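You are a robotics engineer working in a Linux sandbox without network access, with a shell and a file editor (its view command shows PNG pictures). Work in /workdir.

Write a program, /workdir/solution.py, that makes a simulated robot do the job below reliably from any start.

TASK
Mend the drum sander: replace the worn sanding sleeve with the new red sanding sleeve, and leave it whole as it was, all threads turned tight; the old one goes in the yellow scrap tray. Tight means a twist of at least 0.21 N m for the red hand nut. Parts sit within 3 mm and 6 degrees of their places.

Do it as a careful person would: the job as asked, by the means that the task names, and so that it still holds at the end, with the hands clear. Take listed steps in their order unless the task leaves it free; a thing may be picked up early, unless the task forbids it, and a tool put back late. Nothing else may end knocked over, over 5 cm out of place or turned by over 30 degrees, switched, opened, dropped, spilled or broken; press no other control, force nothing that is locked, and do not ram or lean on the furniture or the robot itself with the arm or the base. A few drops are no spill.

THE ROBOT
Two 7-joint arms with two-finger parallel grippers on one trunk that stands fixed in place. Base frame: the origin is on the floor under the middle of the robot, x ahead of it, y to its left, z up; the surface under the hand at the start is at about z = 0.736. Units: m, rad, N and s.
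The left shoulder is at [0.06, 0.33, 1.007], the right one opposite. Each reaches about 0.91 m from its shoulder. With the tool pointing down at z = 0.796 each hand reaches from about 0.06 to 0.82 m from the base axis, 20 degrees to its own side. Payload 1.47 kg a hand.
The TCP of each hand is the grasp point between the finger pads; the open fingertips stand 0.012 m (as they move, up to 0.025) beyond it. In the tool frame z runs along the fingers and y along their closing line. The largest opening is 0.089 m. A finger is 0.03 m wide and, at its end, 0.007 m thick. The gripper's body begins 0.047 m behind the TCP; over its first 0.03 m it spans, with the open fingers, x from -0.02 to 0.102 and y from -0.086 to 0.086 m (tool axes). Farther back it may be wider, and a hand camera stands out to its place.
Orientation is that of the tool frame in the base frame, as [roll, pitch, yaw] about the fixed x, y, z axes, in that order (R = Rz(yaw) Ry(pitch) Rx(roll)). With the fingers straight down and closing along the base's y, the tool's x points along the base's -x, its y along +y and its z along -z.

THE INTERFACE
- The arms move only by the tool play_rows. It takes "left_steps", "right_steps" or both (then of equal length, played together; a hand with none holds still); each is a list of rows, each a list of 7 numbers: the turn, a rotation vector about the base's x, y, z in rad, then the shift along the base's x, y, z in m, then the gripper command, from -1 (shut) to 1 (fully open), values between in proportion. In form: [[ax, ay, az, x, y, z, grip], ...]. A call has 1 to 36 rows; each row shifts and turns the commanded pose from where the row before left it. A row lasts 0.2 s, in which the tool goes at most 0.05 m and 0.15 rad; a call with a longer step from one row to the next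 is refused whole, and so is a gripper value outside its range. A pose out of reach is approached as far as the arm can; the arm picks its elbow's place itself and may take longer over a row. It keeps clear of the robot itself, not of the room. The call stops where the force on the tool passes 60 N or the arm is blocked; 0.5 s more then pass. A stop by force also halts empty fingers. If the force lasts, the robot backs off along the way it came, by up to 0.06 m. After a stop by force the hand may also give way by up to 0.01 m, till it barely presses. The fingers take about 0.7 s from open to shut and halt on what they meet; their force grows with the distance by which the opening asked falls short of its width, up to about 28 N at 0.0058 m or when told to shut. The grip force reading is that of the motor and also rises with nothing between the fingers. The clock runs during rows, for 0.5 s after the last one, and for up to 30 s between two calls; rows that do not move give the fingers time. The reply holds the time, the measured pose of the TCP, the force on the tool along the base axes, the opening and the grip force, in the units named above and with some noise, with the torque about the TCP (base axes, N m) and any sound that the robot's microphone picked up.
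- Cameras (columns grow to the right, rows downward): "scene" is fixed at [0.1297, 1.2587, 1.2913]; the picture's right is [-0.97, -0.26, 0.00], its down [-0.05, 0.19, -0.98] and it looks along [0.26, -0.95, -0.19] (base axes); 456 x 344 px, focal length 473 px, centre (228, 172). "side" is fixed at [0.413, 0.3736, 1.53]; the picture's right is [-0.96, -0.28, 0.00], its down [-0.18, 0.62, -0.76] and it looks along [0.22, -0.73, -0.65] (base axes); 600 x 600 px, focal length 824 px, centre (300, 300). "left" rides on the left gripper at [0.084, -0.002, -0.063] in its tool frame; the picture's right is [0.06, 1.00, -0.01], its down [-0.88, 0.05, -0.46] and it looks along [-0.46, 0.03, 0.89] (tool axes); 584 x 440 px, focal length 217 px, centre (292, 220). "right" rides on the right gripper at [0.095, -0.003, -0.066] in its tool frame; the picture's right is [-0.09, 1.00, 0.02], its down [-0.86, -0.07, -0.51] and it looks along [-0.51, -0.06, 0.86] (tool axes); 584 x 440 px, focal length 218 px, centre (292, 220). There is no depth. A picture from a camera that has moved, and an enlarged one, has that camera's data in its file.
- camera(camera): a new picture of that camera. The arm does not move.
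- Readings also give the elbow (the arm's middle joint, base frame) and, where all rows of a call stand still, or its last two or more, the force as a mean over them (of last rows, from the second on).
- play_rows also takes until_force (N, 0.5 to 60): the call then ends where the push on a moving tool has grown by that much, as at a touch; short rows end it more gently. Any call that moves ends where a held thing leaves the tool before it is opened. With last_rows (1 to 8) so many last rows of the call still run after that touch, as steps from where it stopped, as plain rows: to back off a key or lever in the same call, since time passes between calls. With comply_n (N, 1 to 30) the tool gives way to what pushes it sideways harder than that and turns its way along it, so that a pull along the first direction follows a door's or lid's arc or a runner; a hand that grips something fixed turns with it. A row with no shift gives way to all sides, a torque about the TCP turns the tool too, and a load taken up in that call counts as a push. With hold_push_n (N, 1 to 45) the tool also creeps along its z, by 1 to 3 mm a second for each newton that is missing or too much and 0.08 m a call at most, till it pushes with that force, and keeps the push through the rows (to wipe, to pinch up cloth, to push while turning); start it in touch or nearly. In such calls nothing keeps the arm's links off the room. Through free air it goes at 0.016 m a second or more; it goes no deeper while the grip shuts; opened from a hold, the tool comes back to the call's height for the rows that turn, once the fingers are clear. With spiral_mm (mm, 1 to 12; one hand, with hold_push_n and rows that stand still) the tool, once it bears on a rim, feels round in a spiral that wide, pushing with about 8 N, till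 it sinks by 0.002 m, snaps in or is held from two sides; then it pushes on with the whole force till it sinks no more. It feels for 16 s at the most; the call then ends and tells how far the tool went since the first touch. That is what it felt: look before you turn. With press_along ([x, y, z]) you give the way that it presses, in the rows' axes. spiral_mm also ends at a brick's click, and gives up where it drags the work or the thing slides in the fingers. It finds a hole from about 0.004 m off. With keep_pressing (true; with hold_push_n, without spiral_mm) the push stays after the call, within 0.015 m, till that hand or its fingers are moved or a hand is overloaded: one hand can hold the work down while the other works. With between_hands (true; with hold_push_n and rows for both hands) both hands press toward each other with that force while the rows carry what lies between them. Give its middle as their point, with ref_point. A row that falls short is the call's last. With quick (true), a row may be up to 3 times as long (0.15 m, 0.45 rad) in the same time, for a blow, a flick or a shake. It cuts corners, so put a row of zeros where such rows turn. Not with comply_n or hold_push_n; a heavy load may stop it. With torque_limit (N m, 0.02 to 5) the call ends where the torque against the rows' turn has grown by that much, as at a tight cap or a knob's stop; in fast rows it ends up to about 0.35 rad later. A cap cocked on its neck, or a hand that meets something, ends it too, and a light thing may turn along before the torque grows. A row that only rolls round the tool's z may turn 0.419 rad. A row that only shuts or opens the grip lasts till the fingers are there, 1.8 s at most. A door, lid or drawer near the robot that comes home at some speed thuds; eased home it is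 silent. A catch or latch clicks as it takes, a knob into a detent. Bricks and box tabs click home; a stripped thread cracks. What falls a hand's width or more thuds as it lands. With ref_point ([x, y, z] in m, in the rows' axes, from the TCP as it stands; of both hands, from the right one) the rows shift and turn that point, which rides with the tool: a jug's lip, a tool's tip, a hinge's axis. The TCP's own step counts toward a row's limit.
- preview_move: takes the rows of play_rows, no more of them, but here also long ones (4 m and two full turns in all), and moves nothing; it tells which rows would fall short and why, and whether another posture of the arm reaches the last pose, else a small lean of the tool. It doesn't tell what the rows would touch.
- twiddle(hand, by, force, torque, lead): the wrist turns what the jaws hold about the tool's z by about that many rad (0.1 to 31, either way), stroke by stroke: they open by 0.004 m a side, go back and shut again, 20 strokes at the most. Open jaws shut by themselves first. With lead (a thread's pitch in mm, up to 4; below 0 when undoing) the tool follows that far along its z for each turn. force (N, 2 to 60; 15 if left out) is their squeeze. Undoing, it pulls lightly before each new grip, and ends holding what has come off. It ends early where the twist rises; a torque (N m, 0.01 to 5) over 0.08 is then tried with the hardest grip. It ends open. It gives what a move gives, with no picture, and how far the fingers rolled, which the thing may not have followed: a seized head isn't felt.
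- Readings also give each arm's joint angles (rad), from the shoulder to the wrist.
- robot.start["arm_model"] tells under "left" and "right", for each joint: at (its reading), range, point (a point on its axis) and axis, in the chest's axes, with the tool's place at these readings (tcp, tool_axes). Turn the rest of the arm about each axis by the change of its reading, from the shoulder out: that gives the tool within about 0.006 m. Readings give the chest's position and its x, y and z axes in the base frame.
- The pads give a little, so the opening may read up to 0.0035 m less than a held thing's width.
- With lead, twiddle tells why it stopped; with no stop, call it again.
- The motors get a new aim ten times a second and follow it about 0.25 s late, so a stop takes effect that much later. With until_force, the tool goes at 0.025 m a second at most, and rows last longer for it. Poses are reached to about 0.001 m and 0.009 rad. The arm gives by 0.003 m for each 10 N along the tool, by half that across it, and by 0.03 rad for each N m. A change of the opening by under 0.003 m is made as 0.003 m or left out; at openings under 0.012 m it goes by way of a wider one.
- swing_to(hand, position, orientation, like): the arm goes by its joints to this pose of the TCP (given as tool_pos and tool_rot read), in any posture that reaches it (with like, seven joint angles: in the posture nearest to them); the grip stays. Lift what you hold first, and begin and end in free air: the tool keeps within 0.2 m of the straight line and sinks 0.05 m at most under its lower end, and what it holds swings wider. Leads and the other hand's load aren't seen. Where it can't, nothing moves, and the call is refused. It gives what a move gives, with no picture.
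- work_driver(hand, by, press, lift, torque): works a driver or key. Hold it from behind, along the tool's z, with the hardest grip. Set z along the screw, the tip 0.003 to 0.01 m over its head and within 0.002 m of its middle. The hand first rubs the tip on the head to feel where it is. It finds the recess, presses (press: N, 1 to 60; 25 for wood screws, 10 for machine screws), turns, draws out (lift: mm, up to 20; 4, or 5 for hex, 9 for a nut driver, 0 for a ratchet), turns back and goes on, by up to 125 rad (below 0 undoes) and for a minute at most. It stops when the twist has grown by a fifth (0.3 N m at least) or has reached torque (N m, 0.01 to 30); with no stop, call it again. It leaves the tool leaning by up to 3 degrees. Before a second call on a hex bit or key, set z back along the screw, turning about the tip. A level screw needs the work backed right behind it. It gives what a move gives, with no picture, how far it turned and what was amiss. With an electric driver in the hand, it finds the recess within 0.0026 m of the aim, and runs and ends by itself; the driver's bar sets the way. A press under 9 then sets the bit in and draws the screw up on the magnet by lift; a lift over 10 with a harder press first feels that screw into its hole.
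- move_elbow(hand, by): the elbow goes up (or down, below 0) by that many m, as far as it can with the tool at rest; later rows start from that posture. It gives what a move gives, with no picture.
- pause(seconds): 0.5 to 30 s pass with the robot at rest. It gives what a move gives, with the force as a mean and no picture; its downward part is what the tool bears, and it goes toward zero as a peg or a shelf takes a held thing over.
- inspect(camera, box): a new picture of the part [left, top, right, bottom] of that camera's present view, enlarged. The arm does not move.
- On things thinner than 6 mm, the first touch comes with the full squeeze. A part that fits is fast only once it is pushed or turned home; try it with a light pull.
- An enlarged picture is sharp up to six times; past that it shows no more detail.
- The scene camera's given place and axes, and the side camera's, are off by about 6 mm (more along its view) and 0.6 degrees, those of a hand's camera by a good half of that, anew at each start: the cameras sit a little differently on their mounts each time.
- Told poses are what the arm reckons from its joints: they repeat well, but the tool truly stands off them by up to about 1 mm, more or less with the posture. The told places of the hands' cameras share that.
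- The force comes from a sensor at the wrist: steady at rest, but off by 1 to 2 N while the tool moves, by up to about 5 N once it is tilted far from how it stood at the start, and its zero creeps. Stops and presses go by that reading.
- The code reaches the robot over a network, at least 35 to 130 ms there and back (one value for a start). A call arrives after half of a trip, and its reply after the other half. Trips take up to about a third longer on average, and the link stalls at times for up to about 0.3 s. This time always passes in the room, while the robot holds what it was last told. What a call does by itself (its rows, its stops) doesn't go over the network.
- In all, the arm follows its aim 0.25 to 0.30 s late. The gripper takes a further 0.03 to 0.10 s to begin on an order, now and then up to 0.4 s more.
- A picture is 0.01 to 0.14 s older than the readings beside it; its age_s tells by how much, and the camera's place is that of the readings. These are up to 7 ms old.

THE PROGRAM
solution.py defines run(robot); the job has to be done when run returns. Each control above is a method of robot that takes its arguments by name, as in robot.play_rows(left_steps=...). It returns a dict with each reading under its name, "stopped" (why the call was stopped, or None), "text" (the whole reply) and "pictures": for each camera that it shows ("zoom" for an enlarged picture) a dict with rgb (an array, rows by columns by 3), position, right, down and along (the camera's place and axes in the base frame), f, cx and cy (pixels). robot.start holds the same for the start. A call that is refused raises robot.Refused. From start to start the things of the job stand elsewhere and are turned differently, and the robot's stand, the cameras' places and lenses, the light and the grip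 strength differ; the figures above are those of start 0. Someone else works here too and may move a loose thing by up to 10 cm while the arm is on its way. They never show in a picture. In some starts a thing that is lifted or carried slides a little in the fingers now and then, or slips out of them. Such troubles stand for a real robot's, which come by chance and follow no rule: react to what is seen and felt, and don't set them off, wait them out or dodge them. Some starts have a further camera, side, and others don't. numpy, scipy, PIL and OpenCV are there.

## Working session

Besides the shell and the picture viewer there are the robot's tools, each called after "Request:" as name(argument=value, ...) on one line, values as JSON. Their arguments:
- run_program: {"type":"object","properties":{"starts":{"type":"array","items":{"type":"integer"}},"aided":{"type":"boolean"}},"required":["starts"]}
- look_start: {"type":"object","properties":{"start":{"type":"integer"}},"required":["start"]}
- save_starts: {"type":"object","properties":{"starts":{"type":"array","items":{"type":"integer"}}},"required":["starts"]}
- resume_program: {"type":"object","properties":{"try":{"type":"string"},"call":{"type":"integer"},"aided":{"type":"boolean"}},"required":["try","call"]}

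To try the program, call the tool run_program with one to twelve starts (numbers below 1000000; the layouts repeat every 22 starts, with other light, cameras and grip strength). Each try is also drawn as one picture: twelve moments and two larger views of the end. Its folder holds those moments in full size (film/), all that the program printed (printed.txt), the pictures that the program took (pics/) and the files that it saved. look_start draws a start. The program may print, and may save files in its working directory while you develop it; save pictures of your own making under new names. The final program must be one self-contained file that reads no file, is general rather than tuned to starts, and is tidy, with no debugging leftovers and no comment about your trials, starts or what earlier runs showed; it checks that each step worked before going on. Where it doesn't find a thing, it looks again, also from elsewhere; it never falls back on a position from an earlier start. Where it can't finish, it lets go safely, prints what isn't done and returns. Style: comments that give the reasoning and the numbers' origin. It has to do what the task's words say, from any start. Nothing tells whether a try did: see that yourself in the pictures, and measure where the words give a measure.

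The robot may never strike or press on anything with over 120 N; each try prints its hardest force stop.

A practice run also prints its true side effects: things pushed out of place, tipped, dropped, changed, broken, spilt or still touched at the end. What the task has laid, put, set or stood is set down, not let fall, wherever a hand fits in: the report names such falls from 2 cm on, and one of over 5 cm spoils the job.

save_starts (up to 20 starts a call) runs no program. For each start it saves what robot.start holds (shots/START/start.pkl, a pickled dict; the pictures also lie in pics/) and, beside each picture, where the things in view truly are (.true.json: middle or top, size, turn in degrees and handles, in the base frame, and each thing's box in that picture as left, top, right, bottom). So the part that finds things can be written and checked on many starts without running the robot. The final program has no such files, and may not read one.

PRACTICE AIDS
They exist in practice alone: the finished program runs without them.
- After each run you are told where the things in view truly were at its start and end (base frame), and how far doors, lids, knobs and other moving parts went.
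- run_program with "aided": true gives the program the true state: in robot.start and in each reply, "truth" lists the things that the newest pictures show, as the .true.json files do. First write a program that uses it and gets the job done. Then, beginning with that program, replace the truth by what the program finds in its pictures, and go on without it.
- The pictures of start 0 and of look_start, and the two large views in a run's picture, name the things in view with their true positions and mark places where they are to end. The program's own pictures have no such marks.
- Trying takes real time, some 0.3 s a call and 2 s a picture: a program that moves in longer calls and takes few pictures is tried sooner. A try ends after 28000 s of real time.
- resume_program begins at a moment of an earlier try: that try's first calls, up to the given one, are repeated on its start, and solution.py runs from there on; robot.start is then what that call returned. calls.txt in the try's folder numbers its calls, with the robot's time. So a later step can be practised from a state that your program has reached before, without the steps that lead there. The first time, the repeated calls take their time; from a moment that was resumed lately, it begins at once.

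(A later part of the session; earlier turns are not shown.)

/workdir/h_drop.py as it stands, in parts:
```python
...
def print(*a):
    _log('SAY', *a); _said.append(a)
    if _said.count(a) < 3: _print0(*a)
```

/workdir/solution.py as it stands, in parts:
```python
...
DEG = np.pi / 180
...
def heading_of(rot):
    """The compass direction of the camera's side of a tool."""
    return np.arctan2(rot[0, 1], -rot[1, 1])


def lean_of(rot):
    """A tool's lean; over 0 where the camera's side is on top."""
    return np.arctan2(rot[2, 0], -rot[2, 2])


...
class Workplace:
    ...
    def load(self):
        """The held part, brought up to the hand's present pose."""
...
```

```bash
cd /workdir && cat src/j_job.py
```

```text
# ------------------------------------------------------------------- the job

TIGHT = 0.33  # N m: the 0.21 asked for, and a margin for friction and the sensor


class Job(Handler):
    """The nut, and the order of the work."""

    def __init__(self, robot):
        super().__init__(robot)
        self.steps = [("take off", name, self.park)
                      for name in ("hand nut", "washer", "brush wheel", "spacer", "flange")]
        self.steps.append(("scrap", "worn sleeve", self.scrap))
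        self.steps += [("put on", name, self.mount)
                       for name in ("new sleeve", "flange", "spacer", "brush wheel", "washer")]
        self.steps.append(("screw on", "hand nut", self.screw_on))

    def stroke_range(self):
        """The lean, and the headings between which the hand can swing on the nut."""
        headings = bearing(self.spindle.middle) + np.arange(-130, 131, 10) * DEG
        nut, best = self.nut.at(Pose(self.seat(self.nut), UPRIGHT)), (0, 0, 0, 0)
        for lean in np.arange(0, 22, 3) * DEG:
            tools = [self.grip_pose(nut, heading, lean) for heading in headings]
            free = self.planner.merits(tools, 0.04, 0.06, self.posts(but_at=nut.middle)) > 0.008
            for span in ndimage.find_objects(ndimage.label(free)[0]):
                first, last = headings[span][[0, -1]]
                best = max(best, ((last - first + DEG) // (60 * DEG), -lean, first, last))
        if not best[0]:
            raise Trouble("there is no room to turn the nut")
        return -best[1], best[2], best[3]

    def measure_sander(self):
        """Fix axis, heights and scale from close by, and from several sides."""
        lean, first, last = self.stroke_range()
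        nut, wheel, views = self.nut, self.parts["brush wheel"], []
        self.arm.set_fingers(WIDEST)
        for heading in np.linspace(last, first, 3):
            self.go_to_best([self.grip_pose(nut, heading, lean)], lift=0.035, work=nut.middle)
            views.append(self.camera.look_closely(nut.pose.pos, 0.05))
        guesses = [guess for rise in np.arange(-4, 5) * MM
                   for guess in nut.at(nut.pose.shifted(rise * UP)).spins()]
        nut, nut_match = fit(best_guess(guesses, views, grid(3 * MM, MM)), views,
                             swivel=SPIN, scale=0.03)
        guesses = [wheel.at(Pose(nut.pose.pos - drop * UP, UPRIGHT), nut.scale)
                   for drop in np.arange(35, 47) * MM]
        wheel, wheel_match = fit(best_guess(guesses, views, grid(MM, MM), [nut]), views,
                                 [nut], scale=0.03)
        if min(nut_match, wheel_match) < 0.4:
            raise Trouble("the sander does not look as expected")
        scale = (nut.scale + wheel.scale) / 2
        self.bench.table = wheel.pose.pos[2] - HANDLING[wheel.name].seat * scale * MM
        self.nut.found_at(nut.pose)
        self.place_sander(at_height(nut.pose.pos, self.bench.table), scale)
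        self.plate = self.plate._replace(half=scale * PLATE_HALF)
        self.parts["new sleeve"].pose.pos[2] = self.bench.table

    def sight_nut(self):
        """Measure how high the nut sits on the spindle, and how it is turned."""
        nut = self.nut
        view = self.camera.look_closely(nut.middle, 0.045)
        centred = Pose(at_height(self.spindle.middle, nut.pose.pos[2]),
                       turn(self.across_flats(0) * UP))
        guess = best_guess(nut.at(centred).spins(), [view], np.outer(np.arange(-8, 9) * MM, UP))
        found, match = fit(guess, [view], shift=(0.0001, 0.0001, 0.003), swivel=SPIN)
        if match < 0.3:
            nut.lost = True
            raise Trouble("it is not to be seen on the spindle")
        nut.pose = Pose(at_height(centred.pos, found.pose.pos[2]), found.pose.rot)

    def steps_to(self, heading, step=0.3):
        """Even steps of the hand's turn; only an upright hand may take long ones."""
        rot = self.arm.aim.rot
        angle, leaning = heading - heading_of(rot), abs(rot[:2, 2]).max() > 1e-3
        count = int(abs(angle) / min(step, ROW_TURN if leaning else ROW_ROLL)) + 1
        return [angle / count] * count

    def twist(self, steps, **options):
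        """Turn the nut row by row (anticlockwise from above is positive),
        and follow its thread; returns why that stopped early, if it did."""
        aim, axis, lead = self.arm.aim, self.spindle.middle, PITCH / (2 * np.pi) * UP
        return self.arm.play([aim.turned(angle * UP, axis).shifted(angle * lead)
                              for angle in np.cumsum(steps)], **options)

    def torque(self):
        """The torque on the hand about the spindle; a nut resisting tightening gives over 0."""
        arm = self.arm
        return (arm.moment + np.cross(arm.tool.pos - self.spindle.middle, arm.force))[2]

    def regrip_nut(self, heading, rounding, lean):
        """Let go of the nut, swing round it to about a heading and take it
        again.  Returns the torque reading of the free hand there."""
        arm, nut = self.arm, self.nut
        if self.hold:
            self.let_go()
        self.sight_nut()
        steps = [0] + self.steps_to(self.across_flats(heading, rounding)) + [0]
        headings = heading_of(arm.aim.rot) + np.cumsum(steps)
        if arm.play([self.grip_pose(nut, passed, lean) for passed in headings]):
            raise Trouble("the hand cannot swing round the nut")
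        if length(arm.tool.pos - arm.aim.pos) > MM:
            arm.settle(arm.aim)
        zero = self.torque()
        self.grasp(nut)
        return zero

    def reach_round_nut(self, heading, lean):
        """Bring the open fingers down on both sides of the nut."""
        arm, nut = self.arm, self.nut
        arm.set_fingers(self.opening_for(nut))
        tool = self.go_to_best([self.grip_pose(nut, heading, lean)], lift=0.025, work=nut.middle)
        arm.settle(tool.shifted(0.025 * UP))
        self.come_down_on(nut, tool)

    def undo_nut(self):
        """Unscrew the nut and lift it off."""
        arm, nut = self.arm, self.nut
        lean, first, last = self.stroke_range()
        self.reach_round_nut(first, lean)
        turned = 0.0
        while turned < 2 * np.pi * 0.022 / PITCH:
            self.regrip_nut(first - DEG, np.ceil, lean)
            steps = self.steps_to(last)
            if self.twist(steps):
                raise Trouble("it does not turn")
            turned += max(sum(steps), 0.5)
            # The thread lets go some 5 mm under the spindle's end; from well
            # before that, a light pull tries whether the nut is free.
            if self.load.pose.pos[2] > self.spindle_top - 0.011:
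                aim = arm.aim
                if not arm.feel(aim.pos[2] + 0.006, force=4):
                    return self.rise(self.lift_for(self.load))
                arm.play([aim])
        raise Trouble("it does not come off its thread")

    def tighten(self, heading, zero):
        """Turn on in steps so small that the twist overshoots little, though
        it rises steeply at the end; tells whether the nut came tight."""
        for _ in range(4):
            missing = TIGHT - (self.torque() - zero)
            steps = self.steps_to(heading, 0.01)[:36]
            if missing < 0.05 or self.twist(steps, torque_limit=missing):
                break
        # That stop relaxes the arm, so the twist is built up again and read at rest.
        for _ in range(8):
            if self.torque() - zero > TIGHT:
                return True
            self.twist([-0.008, 0, 0])
        return False

    def screw_on(self, nut):
        """Start the held nut on the thread, run it down and tighten it."""
        arm, seat = self.arm, self.seat(nut)
        lean, first, last = self.stroke_range()
        self.slip_on()
        # It sinks 5 mm over the spindle's end before the thread begins.
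        self.lower_load(self.spindle_top - 0.012, force=4)
        if self.load.pose.pos[2] > self.spindle_top - 0.0025:
            arm.feel_round(6)
            self.lower_load(self.spindle_top - 0.012, force=4)
        if abs(lean_of(arm.aim.rot) - lean) > 3 * DEG:
            self.let_go()
            self.rise(0.025)
            self.reach_round_nut(last, lean)

        turned, snug = 0.0, False
        while turned < 2 * np.pi * 0.019 / PITCH:
            zero = self.regrip_nut(last + DEG, np.floor, lean)
            if snug and self.tighten(first, zero):
                break
            # A millimetre's lead presses it onto the thread with 3 N.
            arm.aim = arm.aim.shifted(-MM * UP)
            near = self.load.pose.pos[2] < seat[2] + 0.004
            before = heading_of(arm.aim.rot)
            stop = self.twist(self.steps_to(first, 0.08 if near else 0.3), torque_limit=0.1)
            snug = stop or self.torque() - zero > 0.08
            turned += max(before - heading_of(arm.aim.rot), 1.0)
        else:
            raise Trouble("it does not take to the thread")
        self.let_go()
        self.sight_nut()
        self.rise(0.025)
        if not self.is_seated(nut):
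            raise Trouble("it came tight elsewhere than on its seat")

    def transfer(self, part, put):
        """Take a part and put it somewhere, and try anew after a mishap.

        A part that has fallen over or sits badly in the fingers is first
        stood on a free spot, as upright as the hand can turn it.
        """
        self.tried, failures, searches = [], 0, 0
        for _ in range(15):
            try:
                if not self.hold:
                    if part.lost:
                        self.seek(part)
                    if put == self.mount and self.is_seated(part):
                        return None
                    if part is self.nut and self.on_spindle(part.middle):
                        self.undo_nut()
                    else:
                        self.take(part)
                    failures = 0
                self.measure_load()
                if put == self.park or self.well_held() and failures < 2:
                    return put(part)
                self.park(part)
            except Missing:
                searches += 1
                if searches == 3:
                    raise Trouble(f"the {part.name} is nowhere to be seen") from None
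            except Trouble as trouble:
                print(f"{part.name}: {trouble}; trying again")
                failures += 1
                self.back_off(part, isinstance(trouble, Dropped), give_up=failures > 2)
        raise Trouble(f"the {part.name} could not be moved")

    def back_off(self, part, dropped, give_up):
        """After a mishap, get the hand up into free air.  What it cannot or
        should not keep, it first stands on whatever is below."""
        arm = self.arm
        if self.hold and not dropped:
            try:
                free = arm.tool.pos[2] + max(0, self.lift_at(self.load.pose.pos))
                if not give_up and not arm.feel(free, force=8):
                    return
                self.lower_load(self.bench.table - 0.02, force=3)
            except Trouble as trouble:
                print(f"{part.name}: {trouble}")
        part.lost = part.lost or give_up or bool(self.hold)
        if self.hold:
            self.let_go()
        arm.set_fingers(self.opening_for(part))
        at_sander = level_distance(arm.tool.pos, self.spindle.middle) < 0.04
        height = self.spindle_top + 0.04 if at_sander else self.bench.table + 0.11
        # At the end of its reach the arm may not get quite that high.
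        if arm.tool.pos[2] < height:
            with suppress(Trouble):
                arm.feel(height, force=10)

    def mend(self):
        # The left hand waits beside its shoulder, out of the right one's way.
        left = Arm(self.robot, "left")
        left.go(Pose(np.array([0.28, 0.48, 1.2]), left.tool.rot))
        for offset in ([0, 0, 0], [-0.03, 0.03, 0.01], [-0.06, 0.01, -0.02]):
            try:
                self.survey(offset)
                self.measure_sander()
                break
            except Trouble as trouble:
                print(f"{trouble}; looking again from elsewhere")
                self.withdraw()
        else:
            raise Trouble("the things of the job were not found")
        while self.steps:
            _, name, put = self.steps[0]
            self.transfer(self.parts[name], put)
            self.steps.pop(0)

    def withdraw(self):
        """Put down what is held, and take the hand up out of the way."""
        if self.hold:
            self.back_off(self.load, dropped=False, give_up=True)
        if self.planner:
            self.go_to_best([self.camera.tool_for([0.55, y, 1.2]) for y in (-0.1, 0.0, 0.1)])


def run(robot):
    job = Job(robot)
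    for stage in (job.mend, job.withdraw):
        try:
            stage()
        except Exception as trouble:  # whatever it was, the hand still has to let go and clear off
            print(f"Stopped: {trouble}.")
    if job.steps:
        print("Not done: " + ", ".join(f"{verb} the {name}" for verb, name, _ in job.steps) + ".")
    else:
        print("The new sleeve is on, the nut is tight and the old sleeve is in the tray.")
```

```bash
cd /workdir && python3 - <<'E'
from PIL import Image, ImageDraw
ns=[337,345,396,399,404,410,414,427,430,434,439,444,456,459,463,474,478,491,494,498,508,512,525,528,532,537,545,557,560,601,605,609,620,624,633,639]
W=250
M=Image.new('RGB',(W*6,W*6))
for k,n in enumerate(ns):
    im=Image.open(f'runs/031_start136/pics/{n:03d}_zoom.png').convert('RGB'); im.thumbnail((W,W)); ImageDraw.Draw(im).text((4,4),str(n),fill=(255,255,0)); M.paste(im,((k%6)*W,(k//6)*W))
M.save('pics/m136.png')
E
```

```text
(no output)
```

View /workdir/pics/m136.png

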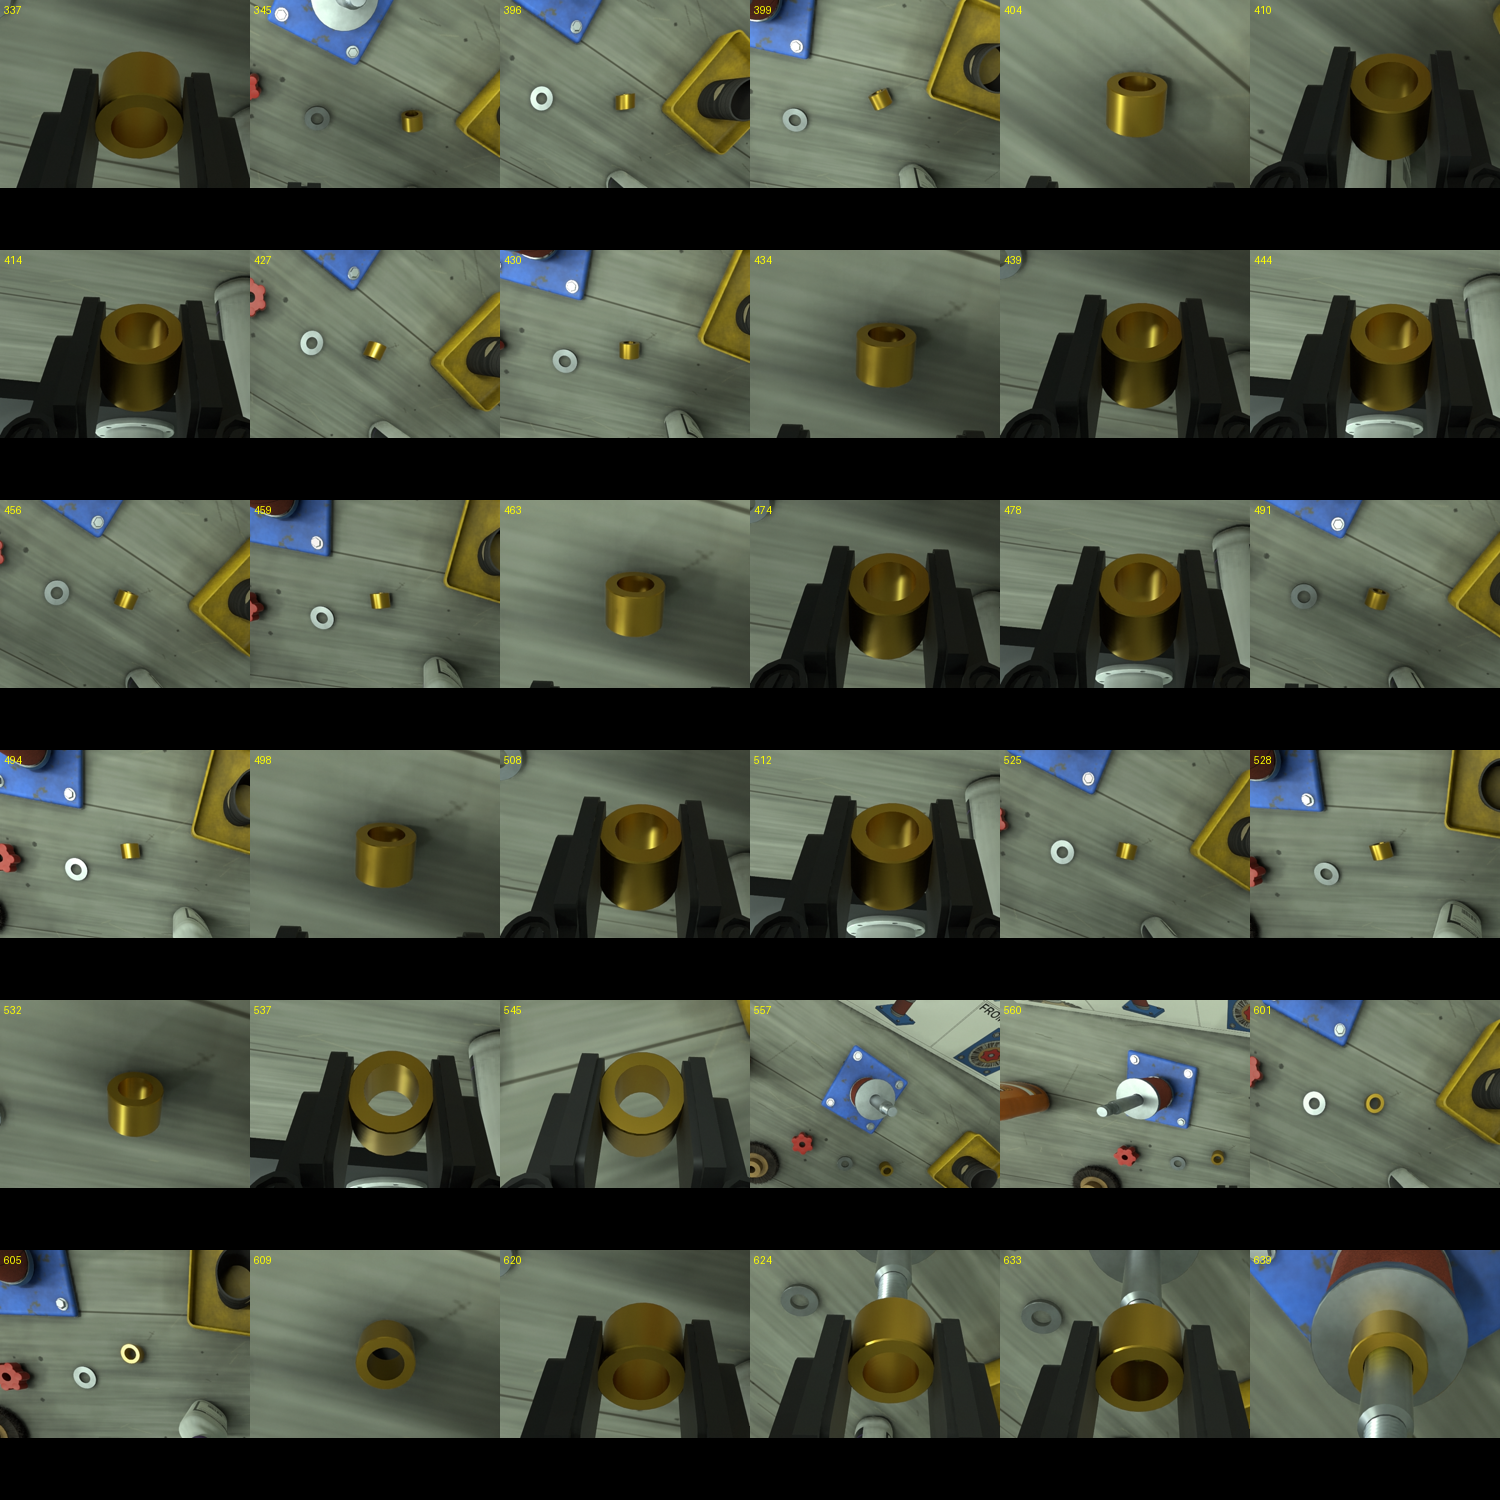

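```bash
cd /workdir && python3 - <<'E'
import json,numpy as np
from solution import *
def cam(n,k='zoom'):
    j=json.load(open(f'runs/031_start136/pics/{n:03d}_{k}.json')); return j
j=cam(0,'right'); print(j.keys())
def R(j): return np.c_[j['right'],j['down'],j['along']]
import pickle
R0=R(j); T0=np.diag([-1.,1,-1])
for n in [337,404,410,414,434,439,444,463,474,478,498,508,512,532,537,545,609,620]:
    j=cam(n); T=R(j)@R0.T@T0
    print(n,round(heading_of(T)/DEG),round(lean_of(T)/DEG),np.round(j['position'],3))
E
sed -n 370,420p runs/031_start136/calls.txt | tr '\n' ';'
```

```text
dict_keys(['position', 'right', 'down', 'along', 'f', 'cx', 'cy', 'age_s'])
337 14 0 [ 0.646 -0.193  0.921]
404 38 3 [ 0.653 -0.19   0.918]
410 38 3 [ 0.652 -0.19   0.918]
414 13 -20 [ 0.678 -0.189  0.882]
434 13 3 [ 0.651 -0.195  0.918]
439 13 3 [ 0.651 -0.195  0.918]
444 13 -20 [ 0.679 -0.188  0.882]
463 13 0 [ 0.655 -0.196  0.913]
474 13 0 [ 0.655 -0.196  0.914]
478 13 -20 [ 0.677 -0.189  0.881]
498 13 3 [ 0.651 -0.196  0.918]
508 13 3 [ 0.65  -0.196  0.918]
512 13 -20 [ 0.678 -0.189  0.882]
532 13 -20 [ 0.679 -0.189  0.884]
537 13 -20 [ 0.677 -0.188  0.881]
545 -17 60 [ 0.539 -0.205  0.949]
609 13 0 [ 0.651 -0.193  0.921]
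620 13 0 [ 0.651 -0.194  0.918]
370 629.2 s play_rows;371 633.9 s play_rows;372 635.0 s play_rows;373 636.2 s play_rows;374 640.8 s play_rows;375 641.8 s play_rows;376 642.6 s play_rows;377 644.0 s play_rows;378 645.4 s play_rows;379 647.1 s swing_to;380 648.2 s play_rows;381 648.3 s inspect;382 650.5 s swing_to;383 652.3 s play_rows;384 652.4 s inspect;385 658.0 s play_rows;386 659.4 s swing_to;387 660.6 s play_rows;388 660.7 s inspect;389 661.8 s play_rows;390 666.6 s play_rows;391 667.9 s play_rows;392 672.7 s play_rows;393 672.8 s inspect;394 675.4 s play_rows;395 676.9 s swing_to;396 677.9 s play_rows;397 678.0 s inspect;398 679.1 s play_rows;399 683.8 s play_rows;400 684.8 s play_rows;401 686.0 s play_rows;402 690.6 s play_rows;403 691.6 s play_rows;404 692.5 s play_rows;405 693.9 s play_rows;406 695.3 s play_rows;407 697.6 s swing_to;408 699.4 s play_rows;409 699.5 s inspect;410 701.0 s swing_to;411 702.0 s play_rows;412 702.1 s inspect;413 707.7 s play_rows;414 709.3 s swing_to;415 710.3 s play_rows;416 710.4 s inspect;417 711.5 s play_rows;418 712.6 s play_rows;419 713.6 s play_rows;420 714.6 s play_rows;
```

```bash
cd /workdir && cat src/h_scout.py
```

```text
# ------------------------------------------------------------ finding things

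# True fits give 0.6 to 1, wood grain and shadows up to 0.3, and the edges of
# another round part up to 0.6.
GOOD_MATCH, OWN_MATCH, SURE_MATCH = 0.45, 0.6, 0.72


class Scout(Workplace):
    """Finds the things: at first all of them, later those that went astray."""

    def __init__(self, robot):
        super().__init__(robot)
        self.first_views, self.first_parts = [], []

    def look_along(self, tools):
        """Pictures from stations, while nothing is known of the bench yet.

        The elbow is swung inward, away from any wall beside the robot.
        """
        views = []
        for tool, posture in zip(tools, self.arm.chain.solve(stacked(tools), swing=-0.8)[0]):
            if not self.arm.swing(tool, posture):
                raise Trouble("the arm found no way to a viewpoint")
            views.append(self.camera.look())
        return views

    def look_from(self, tool):
        self.go_to_best([tool])
        return self.camera.look()

    def survey(self, offset):
        """Calibrate the camera, map the bench and find the things on it."""
        def stations(y):
            return [self.camera.tool_for(np.add([x, y, 1.2], offset)) for x in (0.50, 0.58, 0.66)]

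        # The stations lie before the robot's chest, well over all that
        # stands on the table.
        self.arm.set_fingers(0.0)
        rows = [self.look_along(stations(y)[::way])[::way]
                for y, way in ((0.10, 1), (-0.08, -1), (-0.26, 1))]
        self.camera.calibrate(sum(rows, []))
        self.map_bench(rows)
        # One more row to the right, as far as the wall has proved to allow.
        for y in (-0.46, -0.40):
            if self.planner.merits(stations(y), 0.0, 0.0, []).min() > 0.027:
                rows.append([self.look_from(tool) for tool in stations(y)])
                self.map_bench(rows)
                break

        views = sum(rows, [])
        self.find_sander(views)
        self.find_new_sleeve(views)
        spots = self.colour_spots(views, "yellow", TRAY_TOP, 0.06)
        if not spots or not self.sight_tray(views, spots[0], reach=0.03):
            raise Trouble("the scrap tray is not in sight")
        self.bench.forget(self.spindle.middle, 0.085, 0.25)
        self.bench.forget(self.parts["new sleeve"].middle, 0.055, 0.10)
        self.bench.forget(self.tray.middle, 0.105, 0.06)
        self.first_views = views
        self.first_parts = [part.at(part.pose) for part in self.others()]

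    def map_bench(self, rows):
        self.bench = Bench([pair for row in rows for pair in zip(row, row[1:])])
        self.planner = Planner(self.arm, self.camera, self.bench)

    def colour_spots(self, views, colour, height, radius, weight=1.0):
        """The likeliest places of a thing at a height: only there do all the
        views agree on its colour."""
        points = self.bench.points(height, split=2)
        score = disc_mean(colour_share(views, colour, points, 3), radius / 0.005) * weight
        return [points[cell] for cell in peaks(score, 0.02)]

    def find_sander(self, views):
        """The sander is the red nut that stands over a blue plate."""
        plate = disc_mean(colour_share(views, "blue", self.bench.points(PLATE_TOP, split=2), 3), 12)
        guesses = [guess for spot in self.colour_spots(views, "red", 0.168, 0.018, plate)[:2]
                   for sink in np.arange(0.003, 0.028, 0.004)
                   for guess in self.nut.at(Pose(spot - sink * UP, UPRIGHT), 0.95).spins()]
        nut, match = fit(best_guess(guesses, views, grid(0.009, 0.0015)), views, swivel=SPIN)
        if match < 0.3:
            raise Trouble("the sander is not in sight")
        self.nut.found_at(nut.pose)
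        self.place_sander(at_height(nut.pose.pos, self.bench.table), 0.95)
        self.plate, _ = find_square(views, "blue", self.spindle.pose.pos + PLATE_TOP * UP, 0.0,
                                    [0.95 * PLATE_HALF], self.others())

    def find_new_sleeve(self, views):
        sleeve = self.parts["new sleeve"]
        guesses = [sleeve.at(Pose(spot - 0.03 * UP, UPRIGHT))
                   for spot in self.colour_spots(views, "red", 0.03, 0.035)[:4]]
        found, match = fit(best_guess(guesses, views, grid(0.024, 0.0015)), views)
        if match < 0.35:
            raise Trouble("the new sleeve is not in sight")
        sleeve.found_at(found.pose)

    def sight_tray(self, views, near, reach, least=0.25):
        """Look for the tray within reach of a place; tells whether at least
        that share of it shows there."""
        tray, share = find_square(views, "yellow", near, reach, TRAY_HALVES, self.others())
        if share > least:
            self.tray = tray
        return share > least

    def confirm(self, part, reach=0.02):
        """Look whether the part lies about where it is thought to.  Its exact
        place is taken over, or else it counts as lost."""
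        view = self.camera.look_closely(part.middle, min(part.radius, 0.03) + reach + 0.015)
        others = self.others(part)
        guess = best_guess(part.spins(), [view], grid(reach, MM), others)
        found, match = fit(guess, [view], others, shift=(0.003, 0.003, 0.0003), swivel=SPIN)
        part.lost = match < GOOD_MATCH
        if not part.lost:
            part.pose = found.pose
        return not part.lost

    def look_from_two_sides(self, spot):
        """Two enlarged pictures of a spot, from far enough apart to give its depth."""
        over = at_height(spot, max(self.bench.table + 0.36, spot[2] + 0.27))
        near, wide = (spot + 0.01 * UP + grid(reach, reach / 4) for reach in (0.02, 0.1))
        places, tools, hidden = [], [], []
        for radius, angle, lean in product((0.07, 0.14), range(0, 360, 30), (5, 20, 35)):
            place = over + turn(angle * DEG * UP) @ [radius, 0, 0]
            tool = self.camera.tool_for(place, bearing(place), lean * DEG)
            behind = np.any([other.hides(near, place) for other in self.others()], axis=0)
            places.append(place)
            tools.append(tool)
            hidden.append((behind | ~self.camera.would_see(tool, near)).mean()
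                          + (~self.camera.would_see(tool, wide)).mean())
        views, dislikes = [], 0.05 * np.array(hidden)
        for _ in range(2):
            self.tried.append(self.go_to_best(tools, dislikes))
            views.append(self.camera.look_closely(spot + 0.01 * UP, 0.125))
            dislikes = dislikes + (0.17 - length(places - views[-1].camera.pos)).clip(0)
        return views

    def guesses_round(self, part, spot, views):
        """The likeliest poses of a part: flat within 11 cm of a spot, or any
        way up within 5 cm."""
        others = self.others(part)
        if level_distance(spot, self.spindle.middle) < 0.05:
            # It may have come back onto the spindle, at any height.
            heights = np.arange(self.seat(part)[2] - MM, self.spindle_top + 2 * MM, 1.5 * MM)
            poses = [Pose(at_height(self.spindle.middle, height), UPRIGHT) for height in heights]
            ways = [way for pose in poses for way in part.at(pose).spins()]
            play = (part.rings[0].bore - 4) * MM
            yield best_guess(ways, views, grid(play, MM), others)
        # Flat, propped on an edge, on its side, and upside down where that differs.
        for tilt in (0, 20, 90, 160, 180)[:5 if len(part.rings) > 1 else 3]:
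            if tilt % 180:
                turns, tiles = range(0, 360, 12), grid(0.034, 0.033)
            else:
                turns, tiles = range(0, 60 if part is self.nut else 1, 10), grid(0.1, 0.033)
            ways = [part.resting(spot + tile, turn(angle * DEG * UP) @ turn([tilt * DEG, 0, 0]))
                    for tile in tiles for angle in turns]
            # One picture gives the line of sight, both give the depth along it.
            for view in views:
                for guess in ranked(ways, [view], grid(0.017, 1.5 * MM), others, spacing=3)[:20]:
                    depths = np.outer(np.arange(-15, 40) * MM, unit(view.camera.pos - guess.middle))
                    guess = best_guess([guess], views, depths, others)
                    if not guess.clashes(others):
                        yield guess
                        break

    def sightings(self, part, spot):
        """Look for a part round a spot: each pose that could be it, with its match."""
        views, others = self.look_from_two_sides(spot), self.others(part)
        for guess in self.guesses_round(part, spot, views):
            found, match = fit(guess, views, others, swivel=0.15)
            if match < OWN_MATCH or found.clashes(others):
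                continue
            # The two sleeves differ in colour only.
            red = np.concatenate([view.is_colour("red", view.outline(found, others)[1])
                                  for view in views])
            if part.rings is not SLEEVE or (red.mean() > 0.25) == (part.name == "new sleeve"):
                yield found.pose, match

    def likely_spots(self, part):
        """Where a lost part may be: on top of the sander, under its last known
        place, or wherever the table looks other than in the survey."""
        spots = [at_height(part.middle, self.bench.table), self.seat(part) - 0.01 * UP]
        yield from spots[::-1] if level_distance(part.middle, self.spindle.middle) < 0.12 else spots
        points, known = self.bench.points(0.008, split=2), self.first_parts + self.others()
        changes = [change(old, new, points, known) for old, new in self.revisit(self.first_views)]
        share = np.nansum(changes, axis=0) / (np.isfinite(changes).sum(axis=0) + 0.5)
        low = self.bench.top & (self.bench.heights < 5)
        score = disc_mean(share * np.kron(low, np.ones((2, 2))), part.radius / 0.005)
        score /= 1 + length(points - part.middle) / 0.5
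        yield from (points[cell] - 0.008 * UP for cell in peaks(score, 0.03)[:15])

    def revisit(self, views):
        """Each view with a new one from the same place, where the hand can still get there."""
        pairs = []
        for view in views:
            with suppress(NoWay):
                pairs.append((view, self.look_from(view.tool)))
        return pairs

    def seek(self, part):
        """Find a lost part; a doubtful sighting counts only if no better one turns up."""
        self.arm.set_fingers(0.0)
        seen = []
        for spot in self.likely_spots(part):
            with suppress(NoWay):
                seen += self.sightings(part, spot)
            if any(match > SURE_MATCH for _, match in seen):
                break
        if not seen:
            raise Missing("it is nowhere to be seen")
        part.found_at(max(seen, key=lambda sighting: sighting[1])[0])
```

```bash
cd /workdir && cp -r src src_030 && cat ed.py h_drop.py dev_tail.py && sed -n 335,352p runs/031_start136/calls.txt | tr '\n' ';'
```

```text
def sub(f,old,new,n=1):
    p='/workdir/src/'+f if not f.startswith('/') else f; s=open(p).read(); assert s.count(old)>=1,('missing',old[:60]); assert n==0 or s.count(old)==n,('count',s.count(old),old[:60]); open(p,'w').write(s.replace(old,new))
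def span(f,a,b,new):
    p='/workdir/src/'+f if not f.startswith('/') else f; s=open(p).read(); i=s.index(a); j=s.index(b,i) if b else len(s); open(p,'w').write(s[:i]+new+s[j:])


# ---- practice harness: open the fingers in mid-air to test the recovery
_carry0 = Job.carry_over; _H = {}
def _carry(self, foot):
    part, arm = self.load, self.arm; origin = part.middle
    if not _H:
        rng = _H['rng'] = np.random.default_rng(int(abs(self.camera.place[0]) * 1e7))
        _H['plan'] = {str(n) for n in rng.choice(list(HANDLING), 3, False, p=[.25, .15, .1, .25, .15, 0, .1])}
    rng = _H['rng']
    _carry0(self, foot)
    if part.name not in _H['plan'] or not self.on_spindle(foot): return
    _H['plan'].remove(part.name); _log('HARNESS drop', part.name)
    way = unit((origin - foot) * [1, 1, 0]); far = rng.uniform(.005, .03) if rng.random() < .4 else rng.uniform(.05, .13)
    arm.go(arm.aim.shifted(far * way)); _print0('HARNESS drops it %.0f mm off the axis' % (far * 1000))
    self.load; arm.asked_opening = WIDEST
    arm.play([arm.aim.shifted(-k * .002 * way) for k in range(1, 4)] + [arm.aim.shifted(-.006 * way)] * 2)
Job.carry_over = _carry
_said = []
def print(*a):
    _log('SAY', *a); _said.append(a)
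    if _said.count(a) < 3: _print0(*a)


# ======== development logging (not part of the final program)
import pickle as _pk, time as _tm, traceback as _tb, sys as _sys
np.set_printoptions(precision=1, suppress=True, linewidth=220)
_LOG = []; _REC = dict(views=[], fits=[]); _ST = dict(truth=None, n=0, t=0)
_NAMES = {'hand nut': 'red hand nut', 'washer': 'thick washer', 'brush wheel': 'small brush wheel', 'spacer': 'brass spacer', 'flange': 'steel flange', 'worn sleeve': 'worn sanding sleeve', 'new sleeve': 'red sanding sleeve', 'drum': 'rubber drum'}
def _log(*a): _LOG.append(' '.join(str(x) for x in a))
def _where():
    f = _sys._getframe(2); n = []
    while f:
        if f.f_globals is globals() and f.f_code.co_name[0] not in '_<' and f.f_code.co_name not in ('run', 'mend', 'play'): n.append(f.f_code.co_name)
        f = f.f_back
    return '>'.join(n[::-1][-4:])
class _Proxy:
    def __init__(s, r): s._r = r; s.start = r.start; s.Refused = r.Refused
    def __getattr__(s, name):
        def _call(**k):
            try: r = getattr(s._r, name)(**k); _ST['n'] += 1
            except s.Refused as e: _log('REFUSED', _where(), str(e)[:150], k.get('position'), np.round(k.get('like', 0), 2)); raise
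            if r.get('truth') and r.get('pictures'): _ST['truth'] = r['truth']
            o = ' '.join('%s=%s' % (a[:9], b) for a, b in k.items() if not a.endswith('steps') and a not in ('press_along', 'camera', 'box', 'hand', 'position', 'orientation', 'like'))
            if 'like' in k: o = 'dq %.2f' % abs(np.array(k['like']) - r['right_joint angles']).max()
            ex = [l[:130] for l in r['text'].split('\n') if l and not l.startswith(('left', 'right_', 'chest', 'time', 'right joints', 'truth', 'picture'))]
            if name == 'preview_move':
                if 'fall short' in r['text']: _log('  #%d preview' % _ST['n'], _where(), r['text'][:200].replace('\n', ' '))
            elif 'right_tool_pos' in r:
                R = Rotation.from_euler('xyz', r['right_tool_rot']).as_matrix(); _ST['t'] = r['time']
                _log('  #%d t%.0f' % (_ST['n'], r['time']), _where(), o, 'p', np.array(r['right_tool_pos']) * 1000, 'h%.0f l%.0f' % (heading_of(R) / DEG, lean_of(R) / DEG), 'F', np.array(r['right_contact_force']), 'Mz %.3f' % r['right_moment'][2], 'w%.1f g%.0f' % (r['right_gripper_width'] * 1000, r['right_grasp_force']), 'q', np.array(r['right_joint angles'])[[2, 4, 5, 6]], 'ey%.2f' % r['right_elbow'][1], *ex)
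            return r
        return _call
_view0 = Camera._view
def _view(self, picture):
    v = _view0(self, picture); v.truth = _ST['truth']; v.idx = len(_REC['views'])
    _REC['views'].append(dict(pic={**picture, 'rgb': cv2.imencode('.png', picture['rgb'])[1]}, tool=tuple(v.tool), err=self.error.copy(), w=v.opening, truth=v.truth, n=_ST['n'], where=_where())); return v
Camera._view = _view
_fit0 = fit
def fit(part, views, *a, **k):
    q, m = _fit0(part, views, *a, **k); e = ''; T = [t for v in views for t in (v.truth or []) if t['name'] == _NAMES.get(part.name) and 'centre' in t]
    t = min(T, key=lambda t: length(q.middle - t['centre'])) if T else None
    if t: e = 'ERR %s true tilt %s size %s' % ((q.middle - t['centre']) * 1000, t.get('tilt'), t['size'])
    _log('FIT', _where(), part.name, 'v%d' % views[-1].idx, 'm%.2f' % m, q.middle * 1000, 'tilt', q.axis[:2] / DEG, 'T%.0f' % (q.tilt / DEG), 's%.3f' % q.scale, e)
    _REC['fits'].append(dict(name=part.name, views=[v.idx for v in views], pose=tuple(q.pose), scale=q.scale, m=m, where=_where(), truth=t)); return q, m
_best0 = Job.go_to_best; _rate0 = Planner.rate; _touch0 = Job.correct_heights
def _rate(self, *a):
    r = _rate0(self, *a); _ST['merits'] = r[0].max(axis=0); return r
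def _best(self, tools, *a, **k):
    t = _best0(self, tools, *a, **k); _log('MERIT %.0f of %.0f' % (1000 * _ST['merits'][[x is t for x in tools].index(True)], 1000 * _ST['merits'].max())); return t
def _touch(self, h):
    _touch0(self, h); _log('TOUCHERR %.1f' % (h * 1000))
Job.go_to_best = _best; Planner.rate = _rate; Job.correct_heights = _touch
_run0 = run; _init0 = Job.__init__; _print0 = print
def print(*a): _log('SAY', *a); _print0(*a)
def _init(self, robot): _ST['job'] = self; _init0(self, robot)
Job.__init__ = _init
def run(robot):
    t0 = _tm.time(); c0 = _tm.process_time()
    try: _run0(_Proxy(robot))
    except Exception as e: _log(_tb.format_exc()); print('EXC', repr(e)[:200])
    finally:
        j = _ST['job']; _REC.update(error=j.camera.error, white=j.camera.white, scale=j.spindle.scale, tray=j.tray and tuple(j.tray), plate=j.plate and tuple(j.plate), parts={n: tuple(p.pose) for n, p in j.parts.items() if p.pose})
        if j.bench: _REC.update(heights=j.bench.heights, bare=j.bench.bare, table=j.bench.table)
        _log('END calls', _ST['n'], 'pics', len(_REC['views']), 'sim', _ST['t'], 'real %.0f cpu %.0f' % (_tm.time() - t0, _tm.process_time() - c0), 'cam', j.camera.place * 1000, j.camera.error * 1000)
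        open('log.txt', 'w').write('\n'.join(_LOG) + '\n'); _pk.dump(_REC, open('rec.pkl', 'wb'))
335 574.4 s swing_to;336 575.4 s play_rows;337 575.5 s camera;338 576.8 s swing_to;339 577.8 s play_rows;340 577.9 s camera;341 580.0 s swing_to;342 581.0 s play_rows;343 581.1 s camera;344 582.3 s swing_to;345 583.4 s play_rows;346 583.4 s camera;347 585.5 s swing_to;348 587.3 s play_rows;349 587.4 s camera;350 596.1 s swing_to;351 597.1 s play_rows;352 597.2 s inspect;
```

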